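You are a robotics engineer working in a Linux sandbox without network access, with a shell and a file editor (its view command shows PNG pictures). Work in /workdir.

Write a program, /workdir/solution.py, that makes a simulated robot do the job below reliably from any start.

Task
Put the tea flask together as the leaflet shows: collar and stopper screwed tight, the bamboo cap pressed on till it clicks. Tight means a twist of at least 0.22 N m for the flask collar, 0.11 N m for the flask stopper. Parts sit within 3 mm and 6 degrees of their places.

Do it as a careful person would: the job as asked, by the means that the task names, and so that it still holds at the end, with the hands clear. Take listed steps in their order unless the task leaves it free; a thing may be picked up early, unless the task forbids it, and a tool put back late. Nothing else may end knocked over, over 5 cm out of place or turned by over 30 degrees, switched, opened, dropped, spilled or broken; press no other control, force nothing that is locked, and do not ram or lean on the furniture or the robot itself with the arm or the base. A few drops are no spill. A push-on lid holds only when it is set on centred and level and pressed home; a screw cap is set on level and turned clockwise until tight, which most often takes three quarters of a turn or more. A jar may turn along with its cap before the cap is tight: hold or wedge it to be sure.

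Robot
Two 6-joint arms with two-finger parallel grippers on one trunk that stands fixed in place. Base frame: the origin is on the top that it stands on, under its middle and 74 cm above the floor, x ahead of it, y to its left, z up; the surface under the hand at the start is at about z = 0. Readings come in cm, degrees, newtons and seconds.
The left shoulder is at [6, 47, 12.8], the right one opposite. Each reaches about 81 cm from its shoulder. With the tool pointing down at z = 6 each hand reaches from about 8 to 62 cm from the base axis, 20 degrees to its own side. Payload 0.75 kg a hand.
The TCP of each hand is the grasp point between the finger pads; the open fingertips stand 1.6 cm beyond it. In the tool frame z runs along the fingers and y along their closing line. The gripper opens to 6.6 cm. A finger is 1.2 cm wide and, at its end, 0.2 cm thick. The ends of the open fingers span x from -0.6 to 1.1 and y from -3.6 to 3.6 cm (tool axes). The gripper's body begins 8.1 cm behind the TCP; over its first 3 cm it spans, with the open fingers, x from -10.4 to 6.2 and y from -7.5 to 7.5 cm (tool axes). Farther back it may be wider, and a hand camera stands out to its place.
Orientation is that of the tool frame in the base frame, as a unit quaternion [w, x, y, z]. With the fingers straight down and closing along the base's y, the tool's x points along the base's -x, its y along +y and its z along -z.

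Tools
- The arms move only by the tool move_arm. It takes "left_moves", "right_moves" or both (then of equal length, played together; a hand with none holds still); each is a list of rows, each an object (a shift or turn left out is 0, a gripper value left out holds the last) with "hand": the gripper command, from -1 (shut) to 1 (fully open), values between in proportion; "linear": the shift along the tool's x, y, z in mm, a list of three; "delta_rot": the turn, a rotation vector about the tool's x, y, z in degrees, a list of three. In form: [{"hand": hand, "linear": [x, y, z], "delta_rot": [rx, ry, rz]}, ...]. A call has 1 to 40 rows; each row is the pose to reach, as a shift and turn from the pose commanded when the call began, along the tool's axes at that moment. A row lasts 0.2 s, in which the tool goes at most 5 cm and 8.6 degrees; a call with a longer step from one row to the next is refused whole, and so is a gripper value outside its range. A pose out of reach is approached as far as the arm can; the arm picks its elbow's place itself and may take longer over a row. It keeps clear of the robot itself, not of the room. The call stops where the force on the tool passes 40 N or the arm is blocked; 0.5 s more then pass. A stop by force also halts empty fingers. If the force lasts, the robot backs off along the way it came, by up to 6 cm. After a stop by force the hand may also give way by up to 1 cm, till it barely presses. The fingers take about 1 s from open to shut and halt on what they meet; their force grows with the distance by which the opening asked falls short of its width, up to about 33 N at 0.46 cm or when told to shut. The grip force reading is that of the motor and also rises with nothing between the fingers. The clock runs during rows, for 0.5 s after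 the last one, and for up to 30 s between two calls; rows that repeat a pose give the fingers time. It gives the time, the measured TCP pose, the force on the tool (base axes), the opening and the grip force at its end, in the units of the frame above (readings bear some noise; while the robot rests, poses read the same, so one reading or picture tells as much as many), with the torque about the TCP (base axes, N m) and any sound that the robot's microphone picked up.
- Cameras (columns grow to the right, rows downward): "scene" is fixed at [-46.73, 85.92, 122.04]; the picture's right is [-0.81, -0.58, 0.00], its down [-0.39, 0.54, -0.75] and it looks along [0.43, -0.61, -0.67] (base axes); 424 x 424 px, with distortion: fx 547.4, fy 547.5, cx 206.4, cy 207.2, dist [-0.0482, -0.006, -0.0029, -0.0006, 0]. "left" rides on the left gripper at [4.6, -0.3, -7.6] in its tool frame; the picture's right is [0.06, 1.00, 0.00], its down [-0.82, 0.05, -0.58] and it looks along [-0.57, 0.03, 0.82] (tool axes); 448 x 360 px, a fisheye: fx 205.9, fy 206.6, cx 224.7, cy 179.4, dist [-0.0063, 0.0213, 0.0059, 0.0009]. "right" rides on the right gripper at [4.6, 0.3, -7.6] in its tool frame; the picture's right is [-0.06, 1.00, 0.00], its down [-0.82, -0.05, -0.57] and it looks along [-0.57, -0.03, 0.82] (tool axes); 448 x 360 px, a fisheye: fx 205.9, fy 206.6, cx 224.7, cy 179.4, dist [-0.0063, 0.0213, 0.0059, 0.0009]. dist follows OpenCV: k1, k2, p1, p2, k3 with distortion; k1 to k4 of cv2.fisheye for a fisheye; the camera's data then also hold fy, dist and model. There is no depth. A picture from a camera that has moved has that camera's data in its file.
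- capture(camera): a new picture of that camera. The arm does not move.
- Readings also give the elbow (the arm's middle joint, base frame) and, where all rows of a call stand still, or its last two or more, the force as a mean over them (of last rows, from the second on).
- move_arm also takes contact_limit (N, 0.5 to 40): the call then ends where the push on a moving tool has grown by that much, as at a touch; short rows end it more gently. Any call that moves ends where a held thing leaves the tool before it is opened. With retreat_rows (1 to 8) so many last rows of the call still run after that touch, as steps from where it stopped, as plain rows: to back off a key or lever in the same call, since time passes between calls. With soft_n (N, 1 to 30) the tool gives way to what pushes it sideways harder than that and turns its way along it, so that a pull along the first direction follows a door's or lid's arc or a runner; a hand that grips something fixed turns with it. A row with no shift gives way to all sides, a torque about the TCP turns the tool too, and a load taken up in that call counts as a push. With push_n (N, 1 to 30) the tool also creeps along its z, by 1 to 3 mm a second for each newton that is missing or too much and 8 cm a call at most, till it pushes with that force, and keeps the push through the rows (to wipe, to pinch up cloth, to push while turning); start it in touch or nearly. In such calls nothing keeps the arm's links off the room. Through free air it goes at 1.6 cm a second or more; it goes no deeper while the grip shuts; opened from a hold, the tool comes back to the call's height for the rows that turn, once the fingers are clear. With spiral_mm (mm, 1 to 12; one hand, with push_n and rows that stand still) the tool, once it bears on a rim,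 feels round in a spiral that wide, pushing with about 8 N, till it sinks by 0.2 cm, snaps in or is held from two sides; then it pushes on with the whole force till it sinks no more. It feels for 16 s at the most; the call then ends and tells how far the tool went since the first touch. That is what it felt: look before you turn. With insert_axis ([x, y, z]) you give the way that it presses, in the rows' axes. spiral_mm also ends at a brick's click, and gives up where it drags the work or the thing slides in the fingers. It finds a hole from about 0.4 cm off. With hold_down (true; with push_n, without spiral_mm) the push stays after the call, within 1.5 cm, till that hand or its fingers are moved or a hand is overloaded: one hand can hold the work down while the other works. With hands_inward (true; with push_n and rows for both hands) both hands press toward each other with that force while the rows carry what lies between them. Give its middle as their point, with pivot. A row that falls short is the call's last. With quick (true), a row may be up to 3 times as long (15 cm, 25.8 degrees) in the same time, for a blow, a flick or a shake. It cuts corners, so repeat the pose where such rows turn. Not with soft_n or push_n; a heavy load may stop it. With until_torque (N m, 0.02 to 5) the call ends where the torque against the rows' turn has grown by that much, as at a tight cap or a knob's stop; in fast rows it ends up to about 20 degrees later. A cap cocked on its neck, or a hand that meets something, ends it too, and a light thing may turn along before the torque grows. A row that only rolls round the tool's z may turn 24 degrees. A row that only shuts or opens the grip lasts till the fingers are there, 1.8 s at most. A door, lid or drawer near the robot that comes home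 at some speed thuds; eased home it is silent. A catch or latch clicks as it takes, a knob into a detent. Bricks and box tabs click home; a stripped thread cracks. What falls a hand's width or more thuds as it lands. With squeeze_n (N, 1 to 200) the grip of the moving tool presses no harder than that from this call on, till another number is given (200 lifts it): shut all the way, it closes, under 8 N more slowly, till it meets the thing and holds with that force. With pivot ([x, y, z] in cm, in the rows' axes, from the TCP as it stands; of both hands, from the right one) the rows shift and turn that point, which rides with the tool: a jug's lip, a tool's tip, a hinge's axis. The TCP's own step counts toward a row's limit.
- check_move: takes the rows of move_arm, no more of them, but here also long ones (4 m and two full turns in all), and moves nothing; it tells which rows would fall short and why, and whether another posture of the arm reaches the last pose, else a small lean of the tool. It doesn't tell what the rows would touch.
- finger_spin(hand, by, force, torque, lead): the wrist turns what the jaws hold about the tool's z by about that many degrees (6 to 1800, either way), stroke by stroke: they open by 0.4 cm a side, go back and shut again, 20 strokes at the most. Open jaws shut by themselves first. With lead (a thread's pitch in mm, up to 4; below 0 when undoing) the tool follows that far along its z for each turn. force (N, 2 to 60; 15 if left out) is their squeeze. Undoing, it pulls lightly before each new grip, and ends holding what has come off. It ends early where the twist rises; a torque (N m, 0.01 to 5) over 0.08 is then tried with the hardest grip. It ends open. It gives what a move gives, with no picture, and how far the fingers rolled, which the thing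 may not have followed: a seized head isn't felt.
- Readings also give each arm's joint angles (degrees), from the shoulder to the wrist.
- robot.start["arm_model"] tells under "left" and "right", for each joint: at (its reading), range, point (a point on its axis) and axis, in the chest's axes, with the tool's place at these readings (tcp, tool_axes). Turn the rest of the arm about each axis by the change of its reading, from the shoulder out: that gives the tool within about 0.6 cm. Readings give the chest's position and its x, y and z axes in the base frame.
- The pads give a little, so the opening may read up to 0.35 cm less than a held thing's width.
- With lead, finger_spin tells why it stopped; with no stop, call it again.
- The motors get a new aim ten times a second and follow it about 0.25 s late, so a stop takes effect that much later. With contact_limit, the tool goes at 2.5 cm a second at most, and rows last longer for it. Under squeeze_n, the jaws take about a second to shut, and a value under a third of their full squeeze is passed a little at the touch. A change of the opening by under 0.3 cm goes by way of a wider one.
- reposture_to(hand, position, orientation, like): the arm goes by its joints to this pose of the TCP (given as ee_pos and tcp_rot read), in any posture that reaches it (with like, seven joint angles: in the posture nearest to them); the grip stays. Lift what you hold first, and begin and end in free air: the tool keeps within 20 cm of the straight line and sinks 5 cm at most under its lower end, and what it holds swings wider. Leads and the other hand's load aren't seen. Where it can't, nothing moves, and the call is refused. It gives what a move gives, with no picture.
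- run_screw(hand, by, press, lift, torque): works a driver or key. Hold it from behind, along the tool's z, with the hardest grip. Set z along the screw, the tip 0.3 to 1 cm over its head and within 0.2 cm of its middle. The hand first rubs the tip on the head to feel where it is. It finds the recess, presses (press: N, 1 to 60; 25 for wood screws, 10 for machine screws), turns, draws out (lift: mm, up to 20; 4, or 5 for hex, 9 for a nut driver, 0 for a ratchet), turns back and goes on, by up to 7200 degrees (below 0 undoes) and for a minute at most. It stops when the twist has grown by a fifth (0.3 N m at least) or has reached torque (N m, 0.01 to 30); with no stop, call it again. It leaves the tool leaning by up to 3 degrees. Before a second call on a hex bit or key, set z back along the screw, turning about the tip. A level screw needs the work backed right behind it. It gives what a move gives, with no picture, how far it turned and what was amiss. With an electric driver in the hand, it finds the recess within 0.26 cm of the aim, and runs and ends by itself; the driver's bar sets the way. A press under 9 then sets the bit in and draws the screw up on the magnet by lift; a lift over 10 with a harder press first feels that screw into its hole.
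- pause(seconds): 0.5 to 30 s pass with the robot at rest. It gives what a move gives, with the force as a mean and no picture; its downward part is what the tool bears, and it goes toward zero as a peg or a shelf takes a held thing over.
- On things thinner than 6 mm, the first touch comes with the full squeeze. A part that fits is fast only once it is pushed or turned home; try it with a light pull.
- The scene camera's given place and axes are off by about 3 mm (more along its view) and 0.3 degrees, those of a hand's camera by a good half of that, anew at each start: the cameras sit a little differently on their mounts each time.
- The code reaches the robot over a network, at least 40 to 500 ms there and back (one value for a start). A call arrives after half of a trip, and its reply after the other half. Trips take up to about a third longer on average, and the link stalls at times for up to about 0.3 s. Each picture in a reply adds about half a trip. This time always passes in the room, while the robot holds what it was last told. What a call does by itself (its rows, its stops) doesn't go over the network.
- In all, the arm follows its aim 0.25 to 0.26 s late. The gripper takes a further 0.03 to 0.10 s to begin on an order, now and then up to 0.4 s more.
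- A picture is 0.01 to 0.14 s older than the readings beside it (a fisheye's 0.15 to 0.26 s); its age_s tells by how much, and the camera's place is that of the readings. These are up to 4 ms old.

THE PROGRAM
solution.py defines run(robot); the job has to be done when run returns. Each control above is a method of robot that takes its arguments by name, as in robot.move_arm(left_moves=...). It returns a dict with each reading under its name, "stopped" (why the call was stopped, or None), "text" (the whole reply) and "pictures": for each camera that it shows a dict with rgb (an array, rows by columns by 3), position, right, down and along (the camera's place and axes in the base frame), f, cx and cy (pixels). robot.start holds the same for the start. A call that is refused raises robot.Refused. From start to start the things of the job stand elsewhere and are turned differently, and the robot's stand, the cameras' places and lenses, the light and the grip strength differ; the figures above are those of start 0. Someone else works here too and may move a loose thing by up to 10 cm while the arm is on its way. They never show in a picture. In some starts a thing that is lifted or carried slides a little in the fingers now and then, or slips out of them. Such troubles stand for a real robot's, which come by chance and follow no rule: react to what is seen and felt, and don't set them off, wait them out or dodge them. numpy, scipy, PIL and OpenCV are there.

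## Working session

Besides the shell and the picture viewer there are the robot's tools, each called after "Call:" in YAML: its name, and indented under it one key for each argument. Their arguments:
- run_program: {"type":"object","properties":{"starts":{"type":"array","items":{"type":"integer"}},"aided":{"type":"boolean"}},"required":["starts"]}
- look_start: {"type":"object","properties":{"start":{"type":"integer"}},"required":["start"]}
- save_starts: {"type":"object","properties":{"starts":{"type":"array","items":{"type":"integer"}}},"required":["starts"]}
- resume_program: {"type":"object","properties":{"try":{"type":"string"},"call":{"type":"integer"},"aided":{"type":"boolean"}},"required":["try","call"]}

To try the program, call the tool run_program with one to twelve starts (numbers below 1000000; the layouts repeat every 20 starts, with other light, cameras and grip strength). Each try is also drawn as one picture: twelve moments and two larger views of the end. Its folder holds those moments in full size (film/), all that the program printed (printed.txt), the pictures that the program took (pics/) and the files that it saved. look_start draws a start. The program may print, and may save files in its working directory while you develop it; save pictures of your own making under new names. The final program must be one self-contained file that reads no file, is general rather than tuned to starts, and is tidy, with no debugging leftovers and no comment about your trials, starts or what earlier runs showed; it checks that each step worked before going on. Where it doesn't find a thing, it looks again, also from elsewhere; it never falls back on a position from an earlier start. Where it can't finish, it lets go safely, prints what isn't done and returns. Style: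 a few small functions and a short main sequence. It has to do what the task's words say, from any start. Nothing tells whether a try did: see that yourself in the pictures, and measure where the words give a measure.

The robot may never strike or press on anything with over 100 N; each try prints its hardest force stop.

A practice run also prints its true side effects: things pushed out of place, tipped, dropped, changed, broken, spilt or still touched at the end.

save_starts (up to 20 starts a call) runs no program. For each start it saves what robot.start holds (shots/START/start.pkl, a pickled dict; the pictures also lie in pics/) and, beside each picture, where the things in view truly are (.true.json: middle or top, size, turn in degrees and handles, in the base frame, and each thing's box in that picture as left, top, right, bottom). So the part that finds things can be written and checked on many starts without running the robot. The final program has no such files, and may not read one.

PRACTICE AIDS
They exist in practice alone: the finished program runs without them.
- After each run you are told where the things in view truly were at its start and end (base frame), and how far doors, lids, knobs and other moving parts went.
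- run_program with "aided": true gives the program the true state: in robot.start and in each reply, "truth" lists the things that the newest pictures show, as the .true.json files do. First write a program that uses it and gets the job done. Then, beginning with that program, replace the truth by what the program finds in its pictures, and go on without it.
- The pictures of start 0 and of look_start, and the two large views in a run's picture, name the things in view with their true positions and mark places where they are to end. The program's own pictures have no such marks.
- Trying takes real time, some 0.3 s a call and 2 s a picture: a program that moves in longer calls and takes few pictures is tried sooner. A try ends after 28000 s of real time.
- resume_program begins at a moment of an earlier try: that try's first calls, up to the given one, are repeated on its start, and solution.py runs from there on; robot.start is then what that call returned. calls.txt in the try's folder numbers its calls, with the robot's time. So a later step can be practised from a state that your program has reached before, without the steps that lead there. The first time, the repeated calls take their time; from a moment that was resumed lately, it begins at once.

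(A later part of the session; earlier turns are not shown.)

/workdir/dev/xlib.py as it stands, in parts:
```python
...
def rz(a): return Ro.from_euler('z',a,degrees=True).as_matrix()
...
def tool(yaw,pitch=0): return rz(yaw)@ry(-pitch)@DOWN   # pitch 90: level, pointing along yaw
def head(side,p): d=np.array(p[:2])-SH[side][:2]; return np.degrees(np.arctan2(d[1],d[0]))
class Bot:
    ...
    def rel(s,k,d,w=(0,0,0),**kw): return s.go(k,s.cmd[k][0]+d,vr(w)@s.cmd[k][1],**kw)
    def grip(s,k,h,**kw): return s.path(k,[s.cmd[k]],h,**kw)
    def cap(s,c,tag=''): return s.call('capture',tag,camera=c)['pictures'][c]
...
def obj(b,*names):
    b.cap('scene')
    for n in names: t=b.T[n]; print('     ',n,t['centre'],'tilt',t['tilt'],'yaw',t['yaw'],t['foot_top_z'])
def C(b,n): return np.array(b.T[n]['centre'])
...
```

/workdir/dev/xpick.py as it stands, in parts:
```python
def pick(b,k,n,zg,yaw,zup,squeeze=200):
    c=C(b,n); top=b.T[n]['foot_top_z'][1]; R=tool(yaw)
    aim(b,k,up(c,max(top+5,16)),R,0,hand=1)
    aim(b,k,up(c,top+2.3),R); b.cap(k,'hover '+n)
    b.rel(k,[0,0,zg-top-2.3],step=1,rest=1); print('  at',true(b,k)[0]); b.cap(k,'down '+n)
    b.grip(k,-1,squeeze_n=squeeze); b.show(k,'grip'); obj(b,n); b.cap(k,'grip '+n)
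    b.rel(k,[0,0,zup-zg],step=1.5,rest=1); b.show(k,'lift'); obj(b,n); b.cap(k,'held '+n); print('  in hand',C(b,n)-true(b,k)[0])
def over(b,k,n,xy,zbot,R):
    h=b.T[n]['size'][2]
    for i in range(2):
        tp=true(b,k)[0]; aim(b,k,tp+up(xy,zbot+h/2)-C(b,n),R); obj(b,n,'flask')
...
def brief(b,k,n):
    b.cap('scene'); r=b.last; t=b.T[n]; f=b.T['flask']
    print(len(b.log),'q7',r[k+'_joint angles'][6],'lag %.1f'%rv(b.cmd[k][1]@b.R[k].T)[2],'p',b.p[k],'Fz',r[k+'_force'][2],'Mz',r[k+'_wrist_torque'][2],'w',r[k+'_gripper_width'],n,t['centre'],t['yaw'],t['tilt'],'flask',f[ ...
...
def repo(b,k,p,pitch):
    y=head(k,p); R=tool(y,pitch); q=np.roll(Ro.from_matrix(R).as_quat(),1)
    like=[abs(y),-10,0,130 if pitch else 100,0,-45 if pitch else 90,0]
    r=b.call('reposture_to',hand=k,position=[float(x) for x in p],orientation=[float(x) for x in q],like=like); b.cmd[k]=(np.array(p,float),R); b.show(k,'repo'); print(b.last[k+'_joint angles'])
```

```bash
cd /workdir; ls; ls dev runs; wc -l dev/*.py; cat dev/xlib.py
```

```text
dev
pics
runs
shots
solution.py
start0
dev:
am3.py
ba.py
ba2.py
cam.py
e1.py
e2.py
kin.py
pnp0.py
trk.py
x1.py
x2.py
x3.py
x4.py
x5.py
xlib.py
xpick.py

runs:
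002_start3
003_start3
004_start3
005_start3
006_start3
007_start3
008_start3
009_start3
010_start3
011_start3
    1 dev/am3.py
   30 dev/ba.py
   31 dev/ba2.py
   39 dev/cam.py
   15 dev/e1.py
   16 dev/e2.py
   14 dev/kin.py
   33 dev/pnp0.py
   92 dev/trk.py
   26 dev/x1.py
   34 dev/x2.py
   16 dev/x3.py
    8 dev/x4.py
   21 dev/x5.py
   92 dev/xlib.py
   29 dev/xpick.py
  497 total
import numpy as np, pickle, time, cv2
from scipy.spatial.transform import Rotation as Ro
np.set_printoptions(precision=2,suppress=True,linewidth=170)
SH={'left':np.array([6,47,12.8]),'right':np.array([6,-47,12.8])}
DOWN=np.diag([-1.,1,-1])
def rz(a): return Ro.from_euler('z',a,degrees=True).as_matrix()
def ry(a): return Ro.from_euler('y',a,degrees=True).as_matrix()
def rx(a): return Ro.from_euler('x',a,degrees=True).as_matrix()
def rv(R): return np.degrees(Ro.from_matrix(R).as_rotvec())
def vr(v): return Ro.from_rotvec(np.radians(v)).as_matrix()
def tool(yaw,pitch=0): return rz(yaw)@ry(-pitch)@DOWN   # pitch 90: level, pointing along yaw
def head(side,p): d=np.array(p[:2])-SH[side][:2]; return np.degrees(np.arctan2(d[1],d[0]))
class Bot:
    def __init__(s,robot):
        s.r=robot; s.log=[]; s.take(robot.start); s.cmd={k:(s.p[k]+[0,0,.2],s.R[k].copy()) for k in SH}
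        if robot.start['time_s']==0:
            s.cmd={k:(s.p[k]+[0,0,.2],DOWN.copy()) for k in SH}
        s.T={}; s.tr(robot.start)
    def tr(s,r):
        for t in r.get('truth') or []: s.T[t['name'].split()[-1]]=t
    def take(s,r):
        s.last=r; s.p={k:np.array(r[k+'_ee_pos']) for k in SH}
        s.R={k:Ro.from_quat(np.roll(r[k+'_tcp_rot'],-1)).as_matrix() for k in SH}
    def call(s,name,tag='',**k):
        r=getattr(s.r,name)(**k); s.tr(r)
        if 'left_ee_pos' in r: s.take(r)
        s.log.append(dict(name=name,tag=tag,k=k,r=r,state=s.last,cmd=dict(s.cmd)))
        extra={a:b for a,b in r.items() if a not in('text','truth','pictures','time_s','chest position','chest axes','taken') and not a.startswith(('left_','right_','left joints','right joints')) and b is not None}
        if extra: print('   !!',len(s.log),name,extra)
        return r
    def show(s,k,tag=''):
        r=s.last
        print(len(s.log),tag,k,'t',r['time_s'],'p',s.p[k],'cmd-p',s.cmd[k][0]-s.p[k],'dR',rv(s.cmd[k][1]@s.R[k].T),'F',r[k+'_force'],'M',r[k+'_wrist_torque'],'w',r[k+'_gripper_width'],r[k+'_grasp_force'])
    def path(s,k,poses,hand=None,**kw):
        p0,R0=s.cmd[k]; rows=[]
        for p,R in poses:
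            row={'linear':[float(x) for x in 10*R0.T@(p-p0)],'delta_rot':[float(x) for x in rv(R0.T@R)]}
            if hand is not None: row['hand']=hand
            rows.append(row)
        old=s.cmd[k]; s.cmd[k]=(np.array(poses[-1][0],float),poses[-1][1])
        try: r=s.call('move_arm',**{k+'_moves':rows},**kw)
        except s.r.Refused: s.cmd[k]=old; raise
        if r['stopped'] or any('out of reach' in a for a in r): s.cmd[k]=(s.p[k].copy(),s.R[k].copy())
        return r
    def go(s,k,p,R=None,step=2.5,rstep=7,hand=None,rest=0,**kw):
        p0,R0=s.cmd[k]; p=np.array(p,float); R=R0 if R is None else R
        w=rv(R0.T@R); n=int(max(1,np.ceil(np.linalg.norm(p-p0)/step),np.ceil(np.linalg.norm(w)/rstep)))
        poses=[(p0+(p-p0)*i/n,R0@vr(w*i/n)) for i in range(1,n+1)]+[(p,R)]*rest
        for i in range(0,len(poses),40):
            r=s.path(k,poses[i:i+40],hand,**kw)
            if r['stopped']: break
        return r
    def rel(s,k,d,w=(0,0,0),**kw): return s.go(k,s.cmd[k][0]+d,vr(w)@s.cmd[k][1],**kw)
    def grip(s,k,h,**kw): return s.path(k,[s.cmd[k]],h,**kw)
    def cap(s,c,tag=''): return s.call('capture',tag,camera=c)['pictures'][c]
    def save(s): pickle.dump(s.log,open('log.pkl','wb'))
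def run(robot):
    b=Bot(robot)
    try: main(b)
    finally: b.save()
def joints(model,q):
    R=np.eye(3); t=np.zeros(3); A=[];P=[]
    for a,p,at,x in zip(model['axis'],model['point'],model['at'],q):
        a=np.array(a); p=np.array(p)+[0,0,12.8]
        if not a.any(): continue
        A.append(R@a); P.append(R@p+t); Q=vr(a/np.linalg.norm(a)*(x-at)); t=t+R@(p-Q@p); R=R@Q
    return np.array(A),np.array(P)
def slack(A,P,dq):
    R=np.eye(3); t=np.zeros(3)
    for a,p,x in zip(A,P,dq):
        Q=vr(a*x); t=t+R@(p-Q@p); R=R@Q
    return R,t
DQ={'left':[1.32,1.38,-1.09,-3.66,0.97,-1.28],'right':[-1.51,0.18,-0.29,2.1,2.22,0.4]}
def true(b,k):
    Q,t=slack(*joints(AM[k],b.last[k+'_joint angles']),DQ[k]); return Q@b.p[k]+t,Q@b.R[k]
def aim(b,k,p,R,n=2,lift=1.0,**kw):
    p=np.array(p,float)
    for i in range(n+1):
        tp,tR=true(b,k); e=p-tp
        if i and np.linalg.norm(e[:2])<.06 and abs(e[2])<.2 and np.linalg.norm(rv(R@tR.T))<.7: break
        cp=b.cmd[k][0]+e; cR=R@tR.T@b.cmd[k][1]
        if i==0: 
            cR=(tR@b.R[k].T).T@R; b.go(k,cp,cR,rest=1,**kw)
        else:
            t=rz(head(k,p))[:,1]*.5*lift; u=np.array([0,0,lift])
            b.path(k,[(cp+u+t,cR),(cp+u+t,cR),(cp+u/2+t/2,cR),(cp+u/4,cR),(cp,cR),(cp,cR)])
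    tp,tR=true(b,k); print(len(b.log),'aim',k,p,'err',tp-p,rv(tR@R.T),'calls',i+1)
def obj(b,*names):
    b.cap('scene')
    for n in names: t=b.T[n]; print('     ',n,t['centre'],'tilt',t['tilt'],'yaw',t['yaw'],t['foot_top_z'])
def C(b,n): return np.array(b.T[n]['centre'])
def up(p,z): return np.array([p[0],p[1],z],float)
```

```bash
cd /workdir; cat dev/am3.py | head -c 1500; echo; cat dev/xpick.py dev/x5.py; cat dev/kin.py; cat dev/cam.py
```

```text
AM={'left': {'at': [55.44, 43.75, 0.0, 17.72, 0.0, 119.58, 55.09], 'range': [[-175.0, 175.0], [-104.0, 70.0], [0.0, 0.0], [2.0, 178.0], [-175.0, 175.0], [-105.0, 126.0], [-175.0, 175.0]], 'point': [[6.0, 47.0, -4.8], [6.0, 47.0, 0.0], [6.0, 47.0, 0.0], [20.21, 26.37, 17.56], [30.18, 11.9, 27.11], [35.16, 4.67, 31.89], [35.05, 4.83, 21.41]], 'axis': [[0.0, 0.0, -1.0], [0.8235, 0.5673, 0.0], [0.0, 0.0, 0.0], [0.8235, 0.5673, 0.0], [-0.4984, 0.7235, -0.4776], [0.8235, 0.5673, 0.0], [0.0104, -0.0152, 0.9998]], 'slides': [False, False, False, False, False, False, False], 'tcp': [34.96, 4.97, 11.91], 'tool_axes': [[-0.9999, 0.0052, 0.0097], [0.0053, 0.9999, 0.0151], [-0.0096, 0.0151, -0.9998]]}, 'right': {'at': [37.84, -3.33, 0.0, 79.88, -0.09, 104.27, 37.61], 'range': [[-175.0, 175.0], [-104.0, 70.0], [0.0, 0.0], [2.0, 178.0], [-175.0, 175.0], [-105.0, 126.0], [-175.0, 175.0]], 'point': [[6.0, -47.0, -4.8], [6.0, -47.0, 0.0], [6.0, -47.0, 0.0], [9.32, -44.42, 30.3], [24.68, -32.49, 34.95], [32.36, -26.52, 37.28], [32.25, -26.63, 26.8]], 'axis': [[0.0, 0.0, 1.0], [-0.6135, 0.7897, 0.0], [0.0, 0.0, 0.0], [-0.6135, 0.7897, 0.0], [0.7681, 0.5967, 0.2326], [-0.6132, 0.7899, -0.0015], [-0.0104, -0.01, -0.9999]], 'slides': [False, False, False, False, False, False, False], 'tcp': [32.16, -26.72, 17.3], 'tool_axes': [[-1.0, -0.0028,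 0.0096], [-0.0029, 0.9999, -0.01], [-0.0096, -0.01, -0.9999]]}}

def pick(b,k,n,zg,yaw,zup,squeeze=200):
    c=C(b,n); top=b.T[n]['foot_top_z'][1]; R=tool(yaw)
    aim(b,k,up(c,max(top+5,16)),R,0,hand=1)
    aim(b,k,up(c,top+2.3),R); b.cap(k,'hover '+n)
    b.rel(k,[0,0,zg-top-2.3],step=1,rest=1); print('  at',true(b,k)[0]); b.cap(k,'down '+n)
    b.grip(k,-1,squeeze_n=squeeze); b.show(k,'grip'); obj(b,n); b.cap(k,'grip '+n)
    b.rel(k,[0,0,zup-zg],step=1.5,rest=1); b.show(k,'lift'); obj(b,n); b.cap(k,'held '+n); print('  in hand',C(b,n)-true(b,k)[0])
def over(b,k,n,xy,zbot,R):
    h=b.T[n]['size'][2]
    for i in range(2):
        tp=true(b,k)[0]; aim(b,k,tp+up(xy,zbot+h/2)-C(b,n),R); obj(b,n,'flask')
def roll(b,k,deg,rstep=12,**kw):
    p,R=b.cmd[k]; n=int(np.ceil(abs(deg)/rstep))
    return b.path(k,[(p,R@rz(deg*i/n)) for i in range(1,n+1)]+[(p,R@rz(deg))]*2,**kw)
def brief(b,k,n):
    b.cap('scene'); r=b.last; t=b.T[n]; f=b.T['flask']
    print(len(b.log),'q7',r[k+'_joint angles'][6],'lag %.1f'%rv(b.cmd[k][1]@b.R[k].T)[2],'p',b.p[k],'Fz',r[k+'_force'][2],'Mz',r[k+'_wrist_torque'][2],'w',r[k+'_gripper_width'],n,t['centre'],t['yaw'],t['tilt'],'flask',f['yaw'],f['tilt'])
def hold(b,k,S,z=8.8):
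    y=head(k,S); u=rz(y)[:,0]; R=tool(y,90)
    repo(b,k,up(S-16*u,22),90)
    aim(b,k,up(S-7*u,z),R); b.cap(k,'prehold'); print(b.last[k+'_joint angles'])
    b.rel(k,3*u,step=1,rest=1); aim(b,k,up(S-4*u,z),R); b.cap(k,'prehold')
    b.rel(k,4*u,step=1,rest=1); print(true(b,k)[0]); b.cap(k,'prehold'); obj(b,'flask')
    b.grip(k,-1); b.show(k,'hold'); obj(b,'flask'); b.cap(k,'hold')

def repo(b,k,p,pitch):
    y=head(k,p); R=tool(y,pitch); q=np.roll(Ro.from_matrix(R).as_quat(),1)
    like=[abs(y),-10,0,130 if pitch else 100,0,-45 if pitch else 90,0]
    r=b.call('reposture_to',hand=k,position=[float(x) for x in p],orientation=[float(x) for x in q],like=like); b.cmd[k]=(np.array(p,float),R); b.show(k,'repo'); print(b.last[k+'_joint angles'])
def unhold(b,k,S):
    y=head(k,S); u=rz(y)[:,0]
    b.grip(k,1); b.rel(k,-8*u,step=1.5); b.rel(k,[0,0,13]); repo(b,k,[25,-22 if k=='right' else 22,22],0)
def main(b):
    k='left'; b.cap('scene'); b.grip(k,1); b.rel(k,[0,0,5]); b.go(k,[22,22,22],tool(-57),rstep=8); obj(b,'flask','collar')
    S=C(b,'flask'); unhold(b,'right',S); obj(b,'flask')
    hold(b,'left',S)
    k='right'; b.go(k,[36,-16,18],tool(110))
    pick(b,k,'stopper',2.0,110,17.5)
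    S=C(b,'flask'); yaw=head(k,S)
    b.go(k,b.cmd[k][0]+[-4,-8,0]); roll(b,k,-(yaw+160-110),20)
    over(b,k,'stopper',S,14.5,tool(yaw+160)); b.cap(k,'over'); b.cap('left','over')
    for i in range(7):
        r=b.rel(k,[0,0,-.6],step=.2,rest=2); brief(b,k,'stopper'); b.cap(k,'ins'); b.cap('left','ins')
        if b.last[k+'_force'][2]>10: break
    for j in range(3):
        for i in range(30):
            roll(b,k,30 if abs(b.last[k+'_wrist_torque'][2])<.13 else 2); brief(b,k,'stopper')
            if abs(b.last[k+'_wrist_torque'][2])>.27: return
            if b.last[k+'_joint angles'][6]>135: break
        b.grip(k,.4); roll(b,k,-300,22); b.grip(k,-1)
from trk import *
def joints(model,q):
    """current axes and points (base frame) and tcp pose"""
    R=np.eye(3); t=np.zeros(3); A=[];P=[]
    for a,p,at,x in zip(model['axis'],model['point'],model['at'],q):
        a=np.array(a); p=np.array(p)+[0,0,12.8]
        if not a.any(): continue
        A.append(R@a); P.append(R@p+t); Q=vr(a/np.linalg.norm(a)*(x-at)); t=t+R@(p-Q@p); R=R@Q
    return np.array(A),np.array(P),R@(np.array(model['tcp'])+[0,0,12.8])+t,R@np.array(model['tool_axes']).T
def slack(A,P,dq):
    R=np.eye(3); t=np.zeros(3)
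    for a,p,x in zip(A,P,dq):
        Q=vr(a*x); t=t+R@(p-Q@p); R=R@Q
    return R,t
import numpy as np, cv2, pickle, json
def project(p, P):
    P=np.asarray(P,float); d=P-np.asarray(p['position'])
    x=d@np.asarray(p['right']); y=d@np.asarray(p['down']); z=d@np.asarray(p['along'])
    k=np.asarray(p['dist'])
    if p['model']=='fisheye':
        r=np.hypot(x,y)+1e-12; th=np.arctan2(r,z); t2=th*th
        td=th*(1+t2*(k[0]+t2*(k[1]+t2*(k[2]+t2*k[3]))))
        u=x/r*td; v=y/r*td
    else:
        a=x/z;b=y/z;r2=a*a+b*b;s=1+r2*(k[0]+r2*(k[1]+r2*k[4]))
        u=a*s+2*k[2]*a*b+k[3]*(r2+2*a*a); v=b*s+k[2]*(r2+2*b*b)+2*k[3]*a*b
    return np.stack([p['f']*u+p['cx'],p['fy']*v+p['cy']],-1)
def load(s): return pickle.load(open(f'/workdir/shots/{s}/start.pkl','rb'))
def truth(s):
    T={}
    for c in ['scene','left','right']:
        for t in json.load(open(f'/workdir/shots/{s}/pics/000_{c}.true.json'))['things']: T[t['name']]=t
    return T
import glob
def rundir(n): return sorted(glob.glob(f'/workdir/runs/{int(n):03d}_*'))[0]
def log(n): return pickle.load(open(rundir(n)+'/log.pkl','rb'))
def pics(L): return [(i+1,c,e,p) for i,e in enumerate(L) for c,p in (e['r'].get('pictures') or {}).items()]
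def sheet(ims,path,cols=4,labels=None,scale=1):
    ims=[cv2.resize(np.ascontiguousarray(i),None,fx=scale,fy=scale,interpolation=cv2.INTER_CUBIC) for i in ims]
    h=max(i.shape[0] for i in ims); w=max(i.shape[1] for i in ims); rows=-(-len(ims)//cols)
    S=np.zeros((rows*h,cols*w,3),np.uint8)
    for n,i in enumerate(ims):
        y,x=n//cols*h,n%cols*w; S[y:y+i.shape[0],x:x+i.shape[1]]=i
        if labels: cv2.putText(S,str(labels[n]),(x+3,y+14),0,.5,(255,255,0),1)
    cv2.imwrite(path,S[...,::-1])
def look_at(p,target,half,size=400,up=(0,0,1),gamma=1):
    """pinhole re-rendering, aimed at a point; half = half width in cm at the point"""
    d=np.asarray(target,float)-p['position']; z=d/np.linalg.norm(d)
    x=np.cross(z,up); x/=np.linalg.norm(x); y=np.cross(z,x)
    g=np.linspace(-half,half,size); P=np.asarray(target)+g[None,:,None]*x+g[:,None,None]*y
    uv=project(p,P).astype(np.float32)
    im=cv2.remap(p['rgb'],uv[...,0],uv[...,1],cv2.INTER_CUBIC)
    return (255*(im/255.)**gamma).astype(np.uint8)
```

```bash
cd /workdir; cat dev/trk.py; cat dev/ba2.py; tail -n 15 runs/011_start3/calls.txt | cut -c1-250
```

```text
from cam import *
from scipy.optimize import least_squares
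from scipy.spatial.transform import Rotation as Ro
from scipy.ndimage import map_coordinates
np.set_printoptions(precision=2,suppress=True,linewidth=170)
def vr(v): return Ro.from_rotvec(np.radians(v)).as_matrix()
def rv(R): return np.degrees(Ro.from_matrix(R).as_rotvec())
# tubes: r_in, r_out, z0, z1
TUBES=dict(
 sleeve=[(2.75,3.0,0,5.6)],
 cap=[(0,2.75,0,3.25)],
 collar=[(2.3,2.75,0,1.7),(1.4,2.4,1.7,2.9)],
 stopper=[(0,1.35,0,.9),(0,1.65,.9,2.35)],
 basket=[(1.7,1.8,0,5.3),(1.7,2.25,5.3,5.4)],
 flask=[(0,2.95,0,.5),(2.0,2.35,11.9,12)])
FULL={'sleeve':'grip sleeve','cap':'bamboo flask cap','collar':'flask collar','stopper':'flask stopper','basket':'leaf basket','flask':'glass flask'}
def hidden(P,eye,tubes,eps=.03):
    d=eye-P; out=np.zeros(len(P),bool); dz=np.where(abs(d[:,2])<1e-9,1e-9,d[:,2])
    for ri,ro,z0,z1 in tubes:
        a=(z0+eps-P[:,2])/dz; b=(z1-eps-P[:,2])/dz
        lo=np.clip(np.minimum(a,b),0,1); hi=np.clip(np.maximum(a,b),0,1)
        rad=lambda t:np.hypot(P[:,0]+t*d[:,0],P[:,1]+t*d[:,1])
        tm=np.clip(-(P[:,0]*d[:,0]+P[:,1]*d[:,1])/(d[:,0]**2+d[:,1]**2+1e-12),lo,hi)
        out|=(hi>lo)&(rad(tm)<ro-eps)&(np.maximum(rad(lo),rad(hi))>ri+eps)
    return out
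def outline(tubes,eye,n=48):
    """silhouette points in the part frame: rows (tube index, outer?, height fraction, angle), and tangents"""
    a=np.linspace(0,2*np.pi,n,endpoint=False); rows=[];tan=[]
    for i,(ri,ro,z0,z1) in enumerate(tubes):
        for o in ((0,1) if ri>0 else (1,)):
            for h in (0,1):
                rows+=[(i,o,h,x) for x in a]; tan+=[(-np.sin(x),np.cos(x),0) for x in a]
        dist=np.hypot(*eye[:2])
        if dist>ro and z1-z0>.6:
            for s in(-1,1):
                x=np.arctan2(eye[1],eye[0])+s*np.arccos(ro/dist)
                for h in np.linspace(.1,.9,int((z1-z0)*2)+1): rows.append((i,1,h,x)); tan.append((0,0,1))
    return np.array(rows),np.array(tan,float)
def points(tubes,rows):
    t=np.array(tubes,float)[rows[:,0].astype(int)]; r=np.where(rows[:,1]>0,t[:,1],t[:,0]); z=t[:,2]+rows[:,2]*(t[:,3]-t[:,2])
    return np.c_[r*np.cos(rows[:,3]),r*np.sin(rows[:,3]),z]
def chan(rgb,name):
    f=rgb.astype(np.float32); R,G,B=f[...,0],f[...,1],f[...,2]
    if name in('flask','basket'): return R
    if name=='collar': return -(R+G+B)/3
    if name=='sleeve': return -B
    if name=='cap': return R-B
    if name=='stopper': return -(G+B)/2
def moved(p,x):
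    q=dict(p); R=vr(x[3:]); q['position']=p['position']+x[:3]
    for k in('right','down','along'): q[k]=R@p[k]
    return q
def fingermask(rgb):
    d=(cv2.GaussianBlur(rgb.max(2),(0,0),1)<75).astype(np.uint8); d=cv2.morphologyEx(d,cv2.MORPH_OPEN,np.ones((3,3)))
    n,lab=cv2.connectedComponents(d); m=np.isin(lab,[l for l in {lab[2,2],lab[2,-3],lab[-3,2],lab[-3,-3]} if l])
    return cv2.dilate(m.astype(np.uint8),np.ones((7,7)))>0
def match(p,name,tubes,pos,R,reach,mask=None):
    eye=R.T@(p['position']-pos); rows,tan=outline(tubes,eye); P=points(tubes,rows)
    ray=P-eye; ray/=np.linalg.norm(ray,axis=1)[:,None]; N=np.cross(ray,tan); N/=np.linalg.norm(N,axis=1)[:,None]+1e-9
    far=lambda Q:hidden(Q+ray*30,eye,tubes,0)
    a,b=far(P+.06*N),far(P-.06*N); keep=(a!=b); N*=np.where(a,-1,1)[:,None]   # N points out of the material
    if name=='basket': keep=(rows[:,0]==1)&(rows[:,2]==1); N=N*np.sign((N[:,:2]*P[:,:2]).sum(1)*(2*rows[:,1]-1))[:,None]
    if name=='flask': keep&=((rows[:,0]==1)&(rows[:,2]==1))|(rows[:,0]==0); keep|=(rows[:,0]==1)&(rows[:,2]==1); k=rows[:,0]==1; N[k]*=np.sign((N[k,:2]*P[k,:2]).sum(1)*(2*rows[k,1]-1))[:,None]
    if name in('sleeve','collar'): keep&=rows[:,1]>0
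    rows,P,N,tan=rows[keep],P[keep],N[keep],tan[keep]
    W=lambda Q:project(p,Q@R.T+pos); uv=W(P); t=W(P+.01*tan)-uv; n=np.c_[-t[:,1],t[:,0]]; n/=np.linalg.norm(n,axis=1)[:,None]; n*=np.sign(((W(P+.01*N)-uv)*n).sum(1))[:,None]
    s=np.arange(-reach-1,reach+1.01,.25); Q=uv[:,None]+s[None,:,None]*n[:,None]
    I=map_coordinates(cv2.GaussianBlur(chan(p['rgb'],name),(0,0),.7),[Q[...,1],Q[...,0]],order=3,mode='nearest')
    g=I[:,:-4]-I[:,4:]; s=s[2:-2]; j=np.argmax(g*np.exp(-.5*(s/reach/1.2)**2),1); k=np.arange(len(j))
    for _ in range(4):
        jj=np.clip(j,1,len(s)-2); j=jj+np.where(g[k,jj+1]>g[k,jj],1,np.where(g[k,jj-1]>g[k,jj],-1,0))
    ok=(j>0)&(j<len(s)-1)&(g[k,j]>4); j=np.clip(j,1,len(s)-2)
    off=s[j]+.25*np.clip(.5*(g[k,j-1]-g[k,j+1])/(g[k,j-1]-2*g[k,j]+g[k,j+1]-1e-9),-1,1)
    q=uv+off[:,None]*n; h,w=p['rgb'].shape[:2]
    ok&=(q[:,0]>3)&(q[:,0]<w-4)&(q[:,1]>3)&(q[:,1]<h-4)
    if mask is not None: ok&=~mask[np.clip(q[:,1].round().astype(int),0,h-1),np.clip(q[:,0].round().astype(int),0,w-1)]
    return rows[ok],q[ok],n[ok]
def fitcam(p,places,x0=None,sched=(14,10,6,4,2.5,2),tubes=TUBES):
    x=np.zeros(6) if x0 is None else x0; mask=fingermask(p['rgb']) if p['model']=='fisheye' else None
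    for reach in sched:
        q=moved(p,x); M={n:match(q,n,tubes[n],c,np.eye(3),reach,mask) for n,c in places.items()}
        M={n:m for n,m in M.items() if len(m[0])>10}
        def res(x):
            q=moved(p,x); return np.concatenate([((project(q,points(tubes[n],m[0])+places[n])-m[1])*m[2]).sum(1) for n,m in M.items()]+[x[:3]*(reach/3 if reach>3 else .1),x[3:]*.02])
        r=least_squares(res,x,loss='cauchy',f_scale=reach/4); x=r.x
    return x,M,np.median(abs(r.fun))
def draw(p,M,places,tubes=TUBES,sc=3):
    im=cv2.resize(p['rgb'],None,fx=sc,fy=sc,interpolation=cv2.INTER_CUBIC)
    for n,m in M.items():
        for u in project(p,points(tubes[n],m[0])+places[n]): cv2.circle(im,tuple(((u+.5)*sc-.5).round().astype(int)),1,(255,0,255),-1)
        for u in m[1]: cv2.circle(im,tuple(((u+.5)*sc-.5).round().astype(int)),1,(255,255,0),-1)
    return im
from trk import *
from scipy.sparse import lil_matrix
out,places=pickle.load(open('/tmp/e1.pkl','rb'))
out=[o for o in out if o[0]<=44 and o[0]!=36]
out=[(i,c,p,(x if i!=9 else out[2][3]),M) for i,c,p,x,M in out]
names=list(TUBES)
def mk(d):
    return dict(sleeve=[(2.75,d[0],d[20],d[1])],cap=[(0,d[2],d[21],d[3])],collar=[(2.3,d[4],d[22],d[5]),(1.4,d[6],d[5],d[7])],
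     stopper=[(0,d[8],0,d[9]),(0,d[10],d[9],d[11])],basket=[(d[12],1.8,0,5.3),(d[12],d[13],5.3,d[14])],flask=[(0,d[15],d[23],d[16]),(d[17],d[18],11.9,d[19])])
d0=np.array([3,5.6,2.75,3.25,2.75,1.7,2.4,2.9,1.35,.9,1.65,2.35,1.7,2.25,5.4,2.95,.5,2.0,2.35,12.,0,0,0,0])
d=d0.copy(); X=np.array([o[3] for o in out]); pl=np.zeros((6,2)); pp=np.zeros(2); masks=[fingermask(o[2]['rgb']) for o in out]
def cam(p,x,pp): q=moved(p,x); q['cx']+=pp[0]; q['cy']+=pp[1]; return q
for reach in(5,4,3,2,2,2):
    tb=mk(d); PL={n:places[n]+np.r_[pl[j],0] for j,n in enumerate(names)}
    Ms=[{n:m for n in names for m in [match(cam(o[2],x,pp),n,tb[n],PL[n],np.eye(3),reach,mk_)] if len(m[0])>10} for o,x,mk_ in zip(out,X,masks)]
    def res(v):
        d=v[:24]; pl=v[24:36].reshape(6,2); pp=v[36:38]; X=v[38:].reshape(-1,6); tb=mk(d); r=[]
        for o,x,M in zip(out,X,Ms):
            q=cam(o[2],x,pp)
            r+=[((project(q,points(tb[n],m[0])+places[n]+np.r_[pl[names.index(n)],0])-m[1])*m[2]).sum(1) for n,m in M.items()]
        return np.concatenate(r+[(d-d0)*np.array([3,60,3,10,3,3,3,60,3,3,3,10,3,3,60,3,3,3,3,60,3,3,3,3]),pl.ravel()*15,pp*20,X[:,:3].ravel()*.2])
    r=least_squares(res,np.r_[d,pl.ravel(),pp,X.ravel()],loss='cauchy',f_scale=reach/5,max_nfev=8)
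    v=r.x; d=v[:24]; pl=v[24:36].reshape(6,2); pp=v[36:38]; X=v[38:].reshape(-1,6)
    print(reach,np.median(abs(r.fun)),pp)
for n,t in mk(d.round(2)).items(): print(n,np.array(t).tolist())
print(pl.ravel())
pickle.dump((out,X,pp),open("/tmp/ba.pkl","wb"))
for o,x in zip(out,X):
    print(o[0],o[1],x)
ims=[draw(cam(o[2],x,pp),M,PL,mk(d),3)[0:720,300:1100] for o,x,M in zip(out,X,Ms) if o[0] in(9,19,31,40)]
sheet(ims,'/tmp/a.png',2)
397 422.1 s capture
398 423.9 s move_arm
399 424.1 s capture
400 425.8 s move_arm
401 426.0 s capture
402 427.8 s move_arm
403 427.9 s capture
404 429.7 s move_arm
405 429.9 s capture
406 431.6 s move_arm
407 431.8 s capture
408 433.1 s move_arm
409 433.4 s capture
410 434.7 s move_arm
411 434.9 s capture
```

```bash
cd /workdir; ls runs/011_start3 runs/011_start3/film; tail -n 20 runs/011_start3/printed.txt | cut -c1-220; grep -n -v capture runs/011_start3/calls.txt | head -40
```

```text
runs/011_start3:
calls.txt
film
film.png
log.pkl
pics
printed.txt
solution.py

runs/011_start3/film:
00_313s.png
01_319s.png
02_347s.png
03_376s.png
04_387s.png
05_394s.png
06_400s.png
07_406s.png
08_418s.png
09_426s.png
10_432s.png
11_435s.png
66 q7 -130.2 lag -0.7 p [26.4  -2.48 16.48] Fz 2.6 Mz 0.03 w 3.18 stopper [27.0, -3.4, 14.3] -119.0 0 flask 26.0 0
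68 q7 -100.2 lag -0.8 p [26.32 -2.38 16.46] Fz 9.4 Mz 0.05 w 3.18 stopper [26.9, -3.5, 14.3] -149.0 0 flask 26.0 0
70 q7 -70.3 lag -0.9 p [26.32 -2.31 16.46] Fz 9.4 Mz 0.05 w 3.18 stopper [26.9, -3.5, 14.3] -179.0 1 flask 26.0 1
72 q7 -40.2 lag -0.9 p [26.36 -2.29 16.45] Fz 5.5 Mz 0.01 w 3.18 stopper [26.8, -3.6, 14.3] 151.0 1 flask 26.0 1
74 q7 -10.3 lag -0.8 p [26.44 -2.35 16.41] Fz 5.4 Mz 0.05 w 3.18 stopper [26.7, -3.6, 14.3] 121.0 1 flask 26.0 1
76 q7 19.9 lag -0.5 p [26.55 -2.41 16.41] Fz 7.6 Mz 0.03 w 3.18 stopper [26.7, -3.6, 14.2] 91.0 1 flask 26.0 1
78 q7 49.9 lag -0.3 p [26.65 -2.47 16.36] Fz 7.8 Mz 0.02 w 3.18 stopper [26.7, -3.6, 14.2] 61.0 1 flask 26.0 1
80 q7 79.8 lag -0.3 p [26.67 -2.55 16.32] Fz 0.4 Mz 0.04 w 3.18 stopper [26.8, -3.5, 14.2] 31.0 0 flask 26.0 0
82 q7 109.8 lag -0.4 p [26.71 -2.63 16.27] Fz 3.0 Mz 0.0 w 3.18 stopper [26.8, -3.5, 14.1] 0.0 0 flask 26.0 0
84 q7 139.8 lag -0.3 p [26.63 -2.65 16.22] Fz 6.4 Mz 0.02 w 3.18 stopper [26.9, -3.4, 14.1] -30.0 0 flask 26.0 0
89 q7 -130.1 lag -0.7 p [26.33 -2.48 15.95] Fz 0.4 Mz 0.08 w 3.17 stopper [26.9, -3.5, 14.1] -59.0 0 flask 26.0 0
91 q7 -100.0 lag -0.7 p [26.19 -2.42 15.92] Fz -0.1 Mz 0.05 w 3.17 stopper [26.7, -3.5, 14.1] -89.0 0 flask 25.0 0
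93 q7 -70.2 lag -0.9 p [26.14 -2.38 15.89] Fz -3.7 Mz 0.03 w 3.17 stopper [26.6, -3.6, 14.0] -119.0 0 flask 25.0 0
95 q7 -40.2 lag -0.9 p [26.17 -2.37 15.88] Fz 1.0 Mz 0.0 w 3.17 stopper [26.6, -3.6, 14.0] -149.0 0 flask 25.0 0
97 q7 -10.1 lag -0.6 p [26.24 -2.42 15.86] Fz 0.1 Mz 0.04 w 3.17 stopper [26.5, -3.7, 14.0] -179.0 1 flask 25.0 1
99 q7 19.8 lag -0.7 p [26.31 -2.47 15.84] Fz -0.1 Mz 0.09 w 3.17 stopper [26.5, -3.6, 14.0] 151.0 1 flask 25.0 1
101 q7 49.7 lag -0.8 p [26.36 -2.51 15.8 ] Fz 1.1 Mz 0.01 w 3.17 stopper [26.5, -3.6, 14.0] 121.0 1 flask 25.0 1
103 q7 78.8 lag -1.7 p [26.38 -2.53 15.79] Fz 2.1 Mz 0.26 w 3.17 stopper [26.5, -3.5, 13.9] 92.0 1 flask 25.0 1
105 q7 80.8 lag -1.6 p [26.38 -2.54 15.78] Fz 3.7 Mz 0.2 w 3.17 stopper [26.5, -3.5, 13.9] 90.0 1 flask 25.0 1
107 q7 82.4 lag -2.0 p [26.35 -2.52 15.78] Fz 4.3 Mz 0.32 w 3.17 stopper [26.5, -3.5, 13.9] 88.0 1 flask 24.0 1
1:1 2.8 s move_arm
2:2 5.1 s move_arm
3:3 7.8 s move_arm
4:4 8.9 s move_arm
5:5 10.8 s move_arm
6:6 12.7 s move_arm
8:8 14.9 s move_arm
10:10 16.9 s move_arm
13:13 18.7 s move_arm
16:16 21.4 s move_arm
17:17 23.3 s move_arm
18:18 25.2 s move_arm
20:20 26.8 s move_arm
21:21 28.7 s move_arm
22:22 30.6 s move_arm
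24:24 32.4 s move_arm
25:25 33.8 s move_arm
26:26 35.3 s move_arm
28:28 37.3 s move_arm
29:29 38.8 s move_arm
31:31 42.1 s move_arm
32:32 44.2 s move_arm
33:33 45.7 s move_arm
34:34 47.6 s move_arm
35:35 49.4 s move_arm
37:37 51.4 s move_arm
39:39 53.2 s move_arm
42:42 56.9 s move_arm
45:45 60.9 s move_arm
46:46 62.7 s move_arm
47:47 64.6 s move_arm
49:49 66.0 s move_arm
50:50 68.1 s move_arm
51:51 70.0 s move_arm
54:54 72.5 s move_arm
57:57 74.8 s move_arm
60:60 77.3 s move_arm
63:63 79.8 s move_arm
66:66 82.2 s move_arm
69:69 84.7 s move_arm
```

View /workdir/start0/pics/000_scene.png

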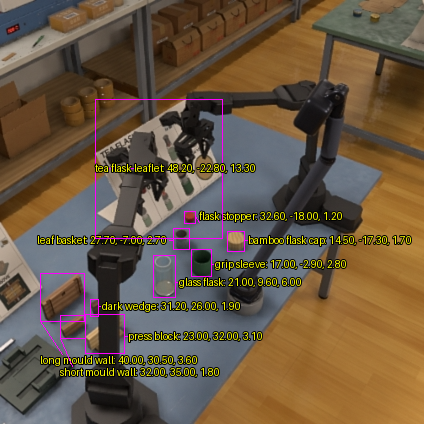

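```bash
cd /workdir; cat > dev/x6.py <<'E'
def unhold(b,k,S):
    y=head(k,S); u=rz(y)[:,0]
    b.grip(k,1); b.rel(k,-8*u,step=1.5); b.rel(k,[0,0,13]); repo(b,k,[25,-22 if k=='right' else 22,22],0)
def main(b):
    k='right'; b.cap('scene'); b.grip(k,1); b.rel(k,[0,0,5]); repo(b,k,[22,-25,22],0); obj(b,'flask','stopper')
    S=C(b,'flask'); unhold(b,'left',S); obj(b,'flask')
    k='left'; yaw=-57
    pick(b,k,'cap',2.3,yaw,19.5)
    S=C(b,'flask'); yaw=head(k,S)
    over(b,k,'cap',S,16.3,tool(yaw)); b.cap(k,'over')
    for i in range(14):
        r=b.rel(k,[0,0,-.6],step=.2,rest=2); brief(b,k,'cap'); b.cap(k,'ins')
        if r['stopped'] or 'click' in r['text']: print(r['text']); break
    b.grip(k,1); b.rel(k,[0,0,6]); obj(b,'flask','cap'); b.cap(k,'end')
E
cat dev/xlib.py dev/am3.py dev/xpick.py dev/x6.py > solution.py
```

```text
(no output)
```

Call:
resume_program:
  try: "runs/011_start3"
  call: 411
  aided: true

```text
start 3: the program ran to its end; ended at 508 s after 77 calls; force stops 0; side effects: none; picture: runs/012_start3/film.png
truly, at the start (base frame, cm): glass flask middle [28.4, -5.4, 6.0], turned 42.0 degrees; grip sleeve middle [36.8, 26.7, 2.8], turned -46.0 degrees; leaf basket middle [29.2, -26.5, 2.7], turned -71.0 degrees; flask collar middle [20.6, 11.2, 1.5], turned -91.0 degrees; flask stopper middle [38.0, -3.6, 1.2], turned 161.0 degrees; bamboo flask cap middle [24.0, 20.7, 1.7], turned -14.0 degrees; tea flask leaflet middle [52.1, -6.8, 13.3], turned -89.0 degrees
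truly, at the end (base frame, cm): glass flask middle [27.2, -3.6, 6.0], turned 19.0 degrees; grip sleeve middle [27.1, -3.7, 3.8], turned -91.0 degrees; leaf basket middle [27.1, -3.6, 9.5], turned -59.0 degrees; flask collar middle [27.2, -3.6, 12.2], turned -111.0 degrees; bamboo flask cap middle [27.2, -3.6, 14.2], turned -31.0 degrees; tea flask leaflet middle [52.1, -6.8, 13.3], turned -89.0 degrees
2, -0.3, -6.1] M [-0.29, -0.07, -0.01] w 5.41 21.4
      cap [24.2, 20.8, 17.8] tilt 1 yaw -12.0 [16.0, 19.6]
  in hand [ 0.07  0.02 -0.76]
   !! 24 move_arm {'left hand out of reach, approached as far as the arm can': 'row 1 (row 1: the arm is stretched; short by 1.2 cm and 1.0 degrees)'}
   !! 25 move_arm {'left hand out of reach, approached as far as the arm can': 'row 1 (row 1: the arm is stretched; short by 0.5 cm and 1.0 degrees)'}
25 aim left [26.83 -3.52 18.76] err [-0.19  0.09  0.7 ] [-0.24 -0.17  0.96] calls 3
      cap [26.9, -3.4, 19.0] tilt 0 yaw -23.0 [17.3, 20.7]
      flask [26.9, -3.5, 6.0] tilt 0 yaw 24.0 [0.0, 12.0]
29 aim left [26.64 -3.53 18.46] err [ 0.12  0.05 -0.05] [-0.02 -0.08  0.02] calls 3
      cap [27.1, -3.6, 18.0] tilt 0 yaw -24.0 [16.3, 19.8]
      flask [26.9, -3.5, 6.0] tilt 0 yaw 24.0 [0.0, 12.0]
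33 q7 1.3 lag 0.3 p [26.79 -3.47 18.71] Fz 1.1 Mz -0.06 w 5.37 cap [27.1, -3.6, 17.5] -24.0 0 flask 24.0 0
36 q7 1.2 lag 0.3 p [26.73 -3.36 18.06] Fz 6.7 Mz -0.03 w 5.37 cap [27.1, -3.5, 16.9] -25.0 0 flask 24.0 0
39 q7 1.0 lag 0.3 p [26.72 -3.3  17.49] Fz -0.2 Mz -0.01 w 5.37 cap [27.1, -3.5, 16.3] -25.0 0 flask 24.0 0
42 q7 0.9 lag 0.4 p [26.75 -3.4  17.09] Fz 5.3 Mz -0.03 w 5.37 cap [27.1, -3.6, 15.9] -25.0 0 flask 24.0 0
45 q7 1.0 lag 0.2 p [26.7  -3.36 16.46] Fz 5.6 Mz -0.07 w 5.37 cap [27.1, -3.5, 15.3] -25.0 0 flask 24.0 0
48 q7 1.0 lag 0.2 p [26.55 -3.39 15.75] Fz 4.7 Mz -0.01 w 5.37 cap [26.9, -3.5, 14.6] -25.0 0 flask 24.0 0
51 q7 0.9 lag 0.4 p [26.61 -3.45 15.57] Fz 5.2 Mz -0.01 w 5.37 cap [27.0, -3.6, 14.4] -25.0 1 flask 24.0 0
54 q7 0.8 lag 0.4 p [26.53 -3.41 15.43] Fz 8.0 Mz -0.01 w 5.37 cap [26.9, -3.6, 14.3] -25.0 0 flask 24.0 0
57 q7 0.8 lag 0.2 p [26.52 -3.38 15.42] Fz 11.0 Mz 0.0 w 5.37 cap [26.9, -3.6, 14.3] -26.0 0 flask 24.0 0
60 q7 0.7 lag 0.2 p [26.55 -3.45 15.38] Fz 14.5 Mz -0.02 w 5.37 cap [27.0, -3.7, 14.3] -26.0 0 flask 23.0 0
   !! 62 move_arm {'heard': 'snap'}
63 q7 0.7 lag 0.2 p [26.54 -3.38 15.09] Fz 16.0 Mz -0.01 w 5.36 cap [27.0, -3.6, 14.2] -27.0 0 flask 23.0 0
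66 q7 0.7 lag 0.2 p [26.62 -3.42 14.72] Fz 13.9 Mz -0.02 w 5.38 cap [27.0, -3.6, 14.2] -29.0 0 flask 21.0 0
69 q7 0.7 lag -0.1 p [26.74 -3.48 14.37] Fz 19.0 Mz -0.01 w 5.34 cap [27.2, -3.7, 14.2] -31.0 0 flask 19.0 0
72 q7 0.5 lag 0.1 p [26.76 -3.51 14.36] Fz 21.6 Mz 0.03 w 5.34 cap [27.2, -3.7, 14.2] -31.0 0 flask 19.0 0
      flask [27.2, -3.6, 6.0] tilt 0 yaw 19.0 [0.0, 12.0]
      cap [27.2, -3.6, 14.2] tilt 0 yaw -31.0 [12.5, 15.9]
```

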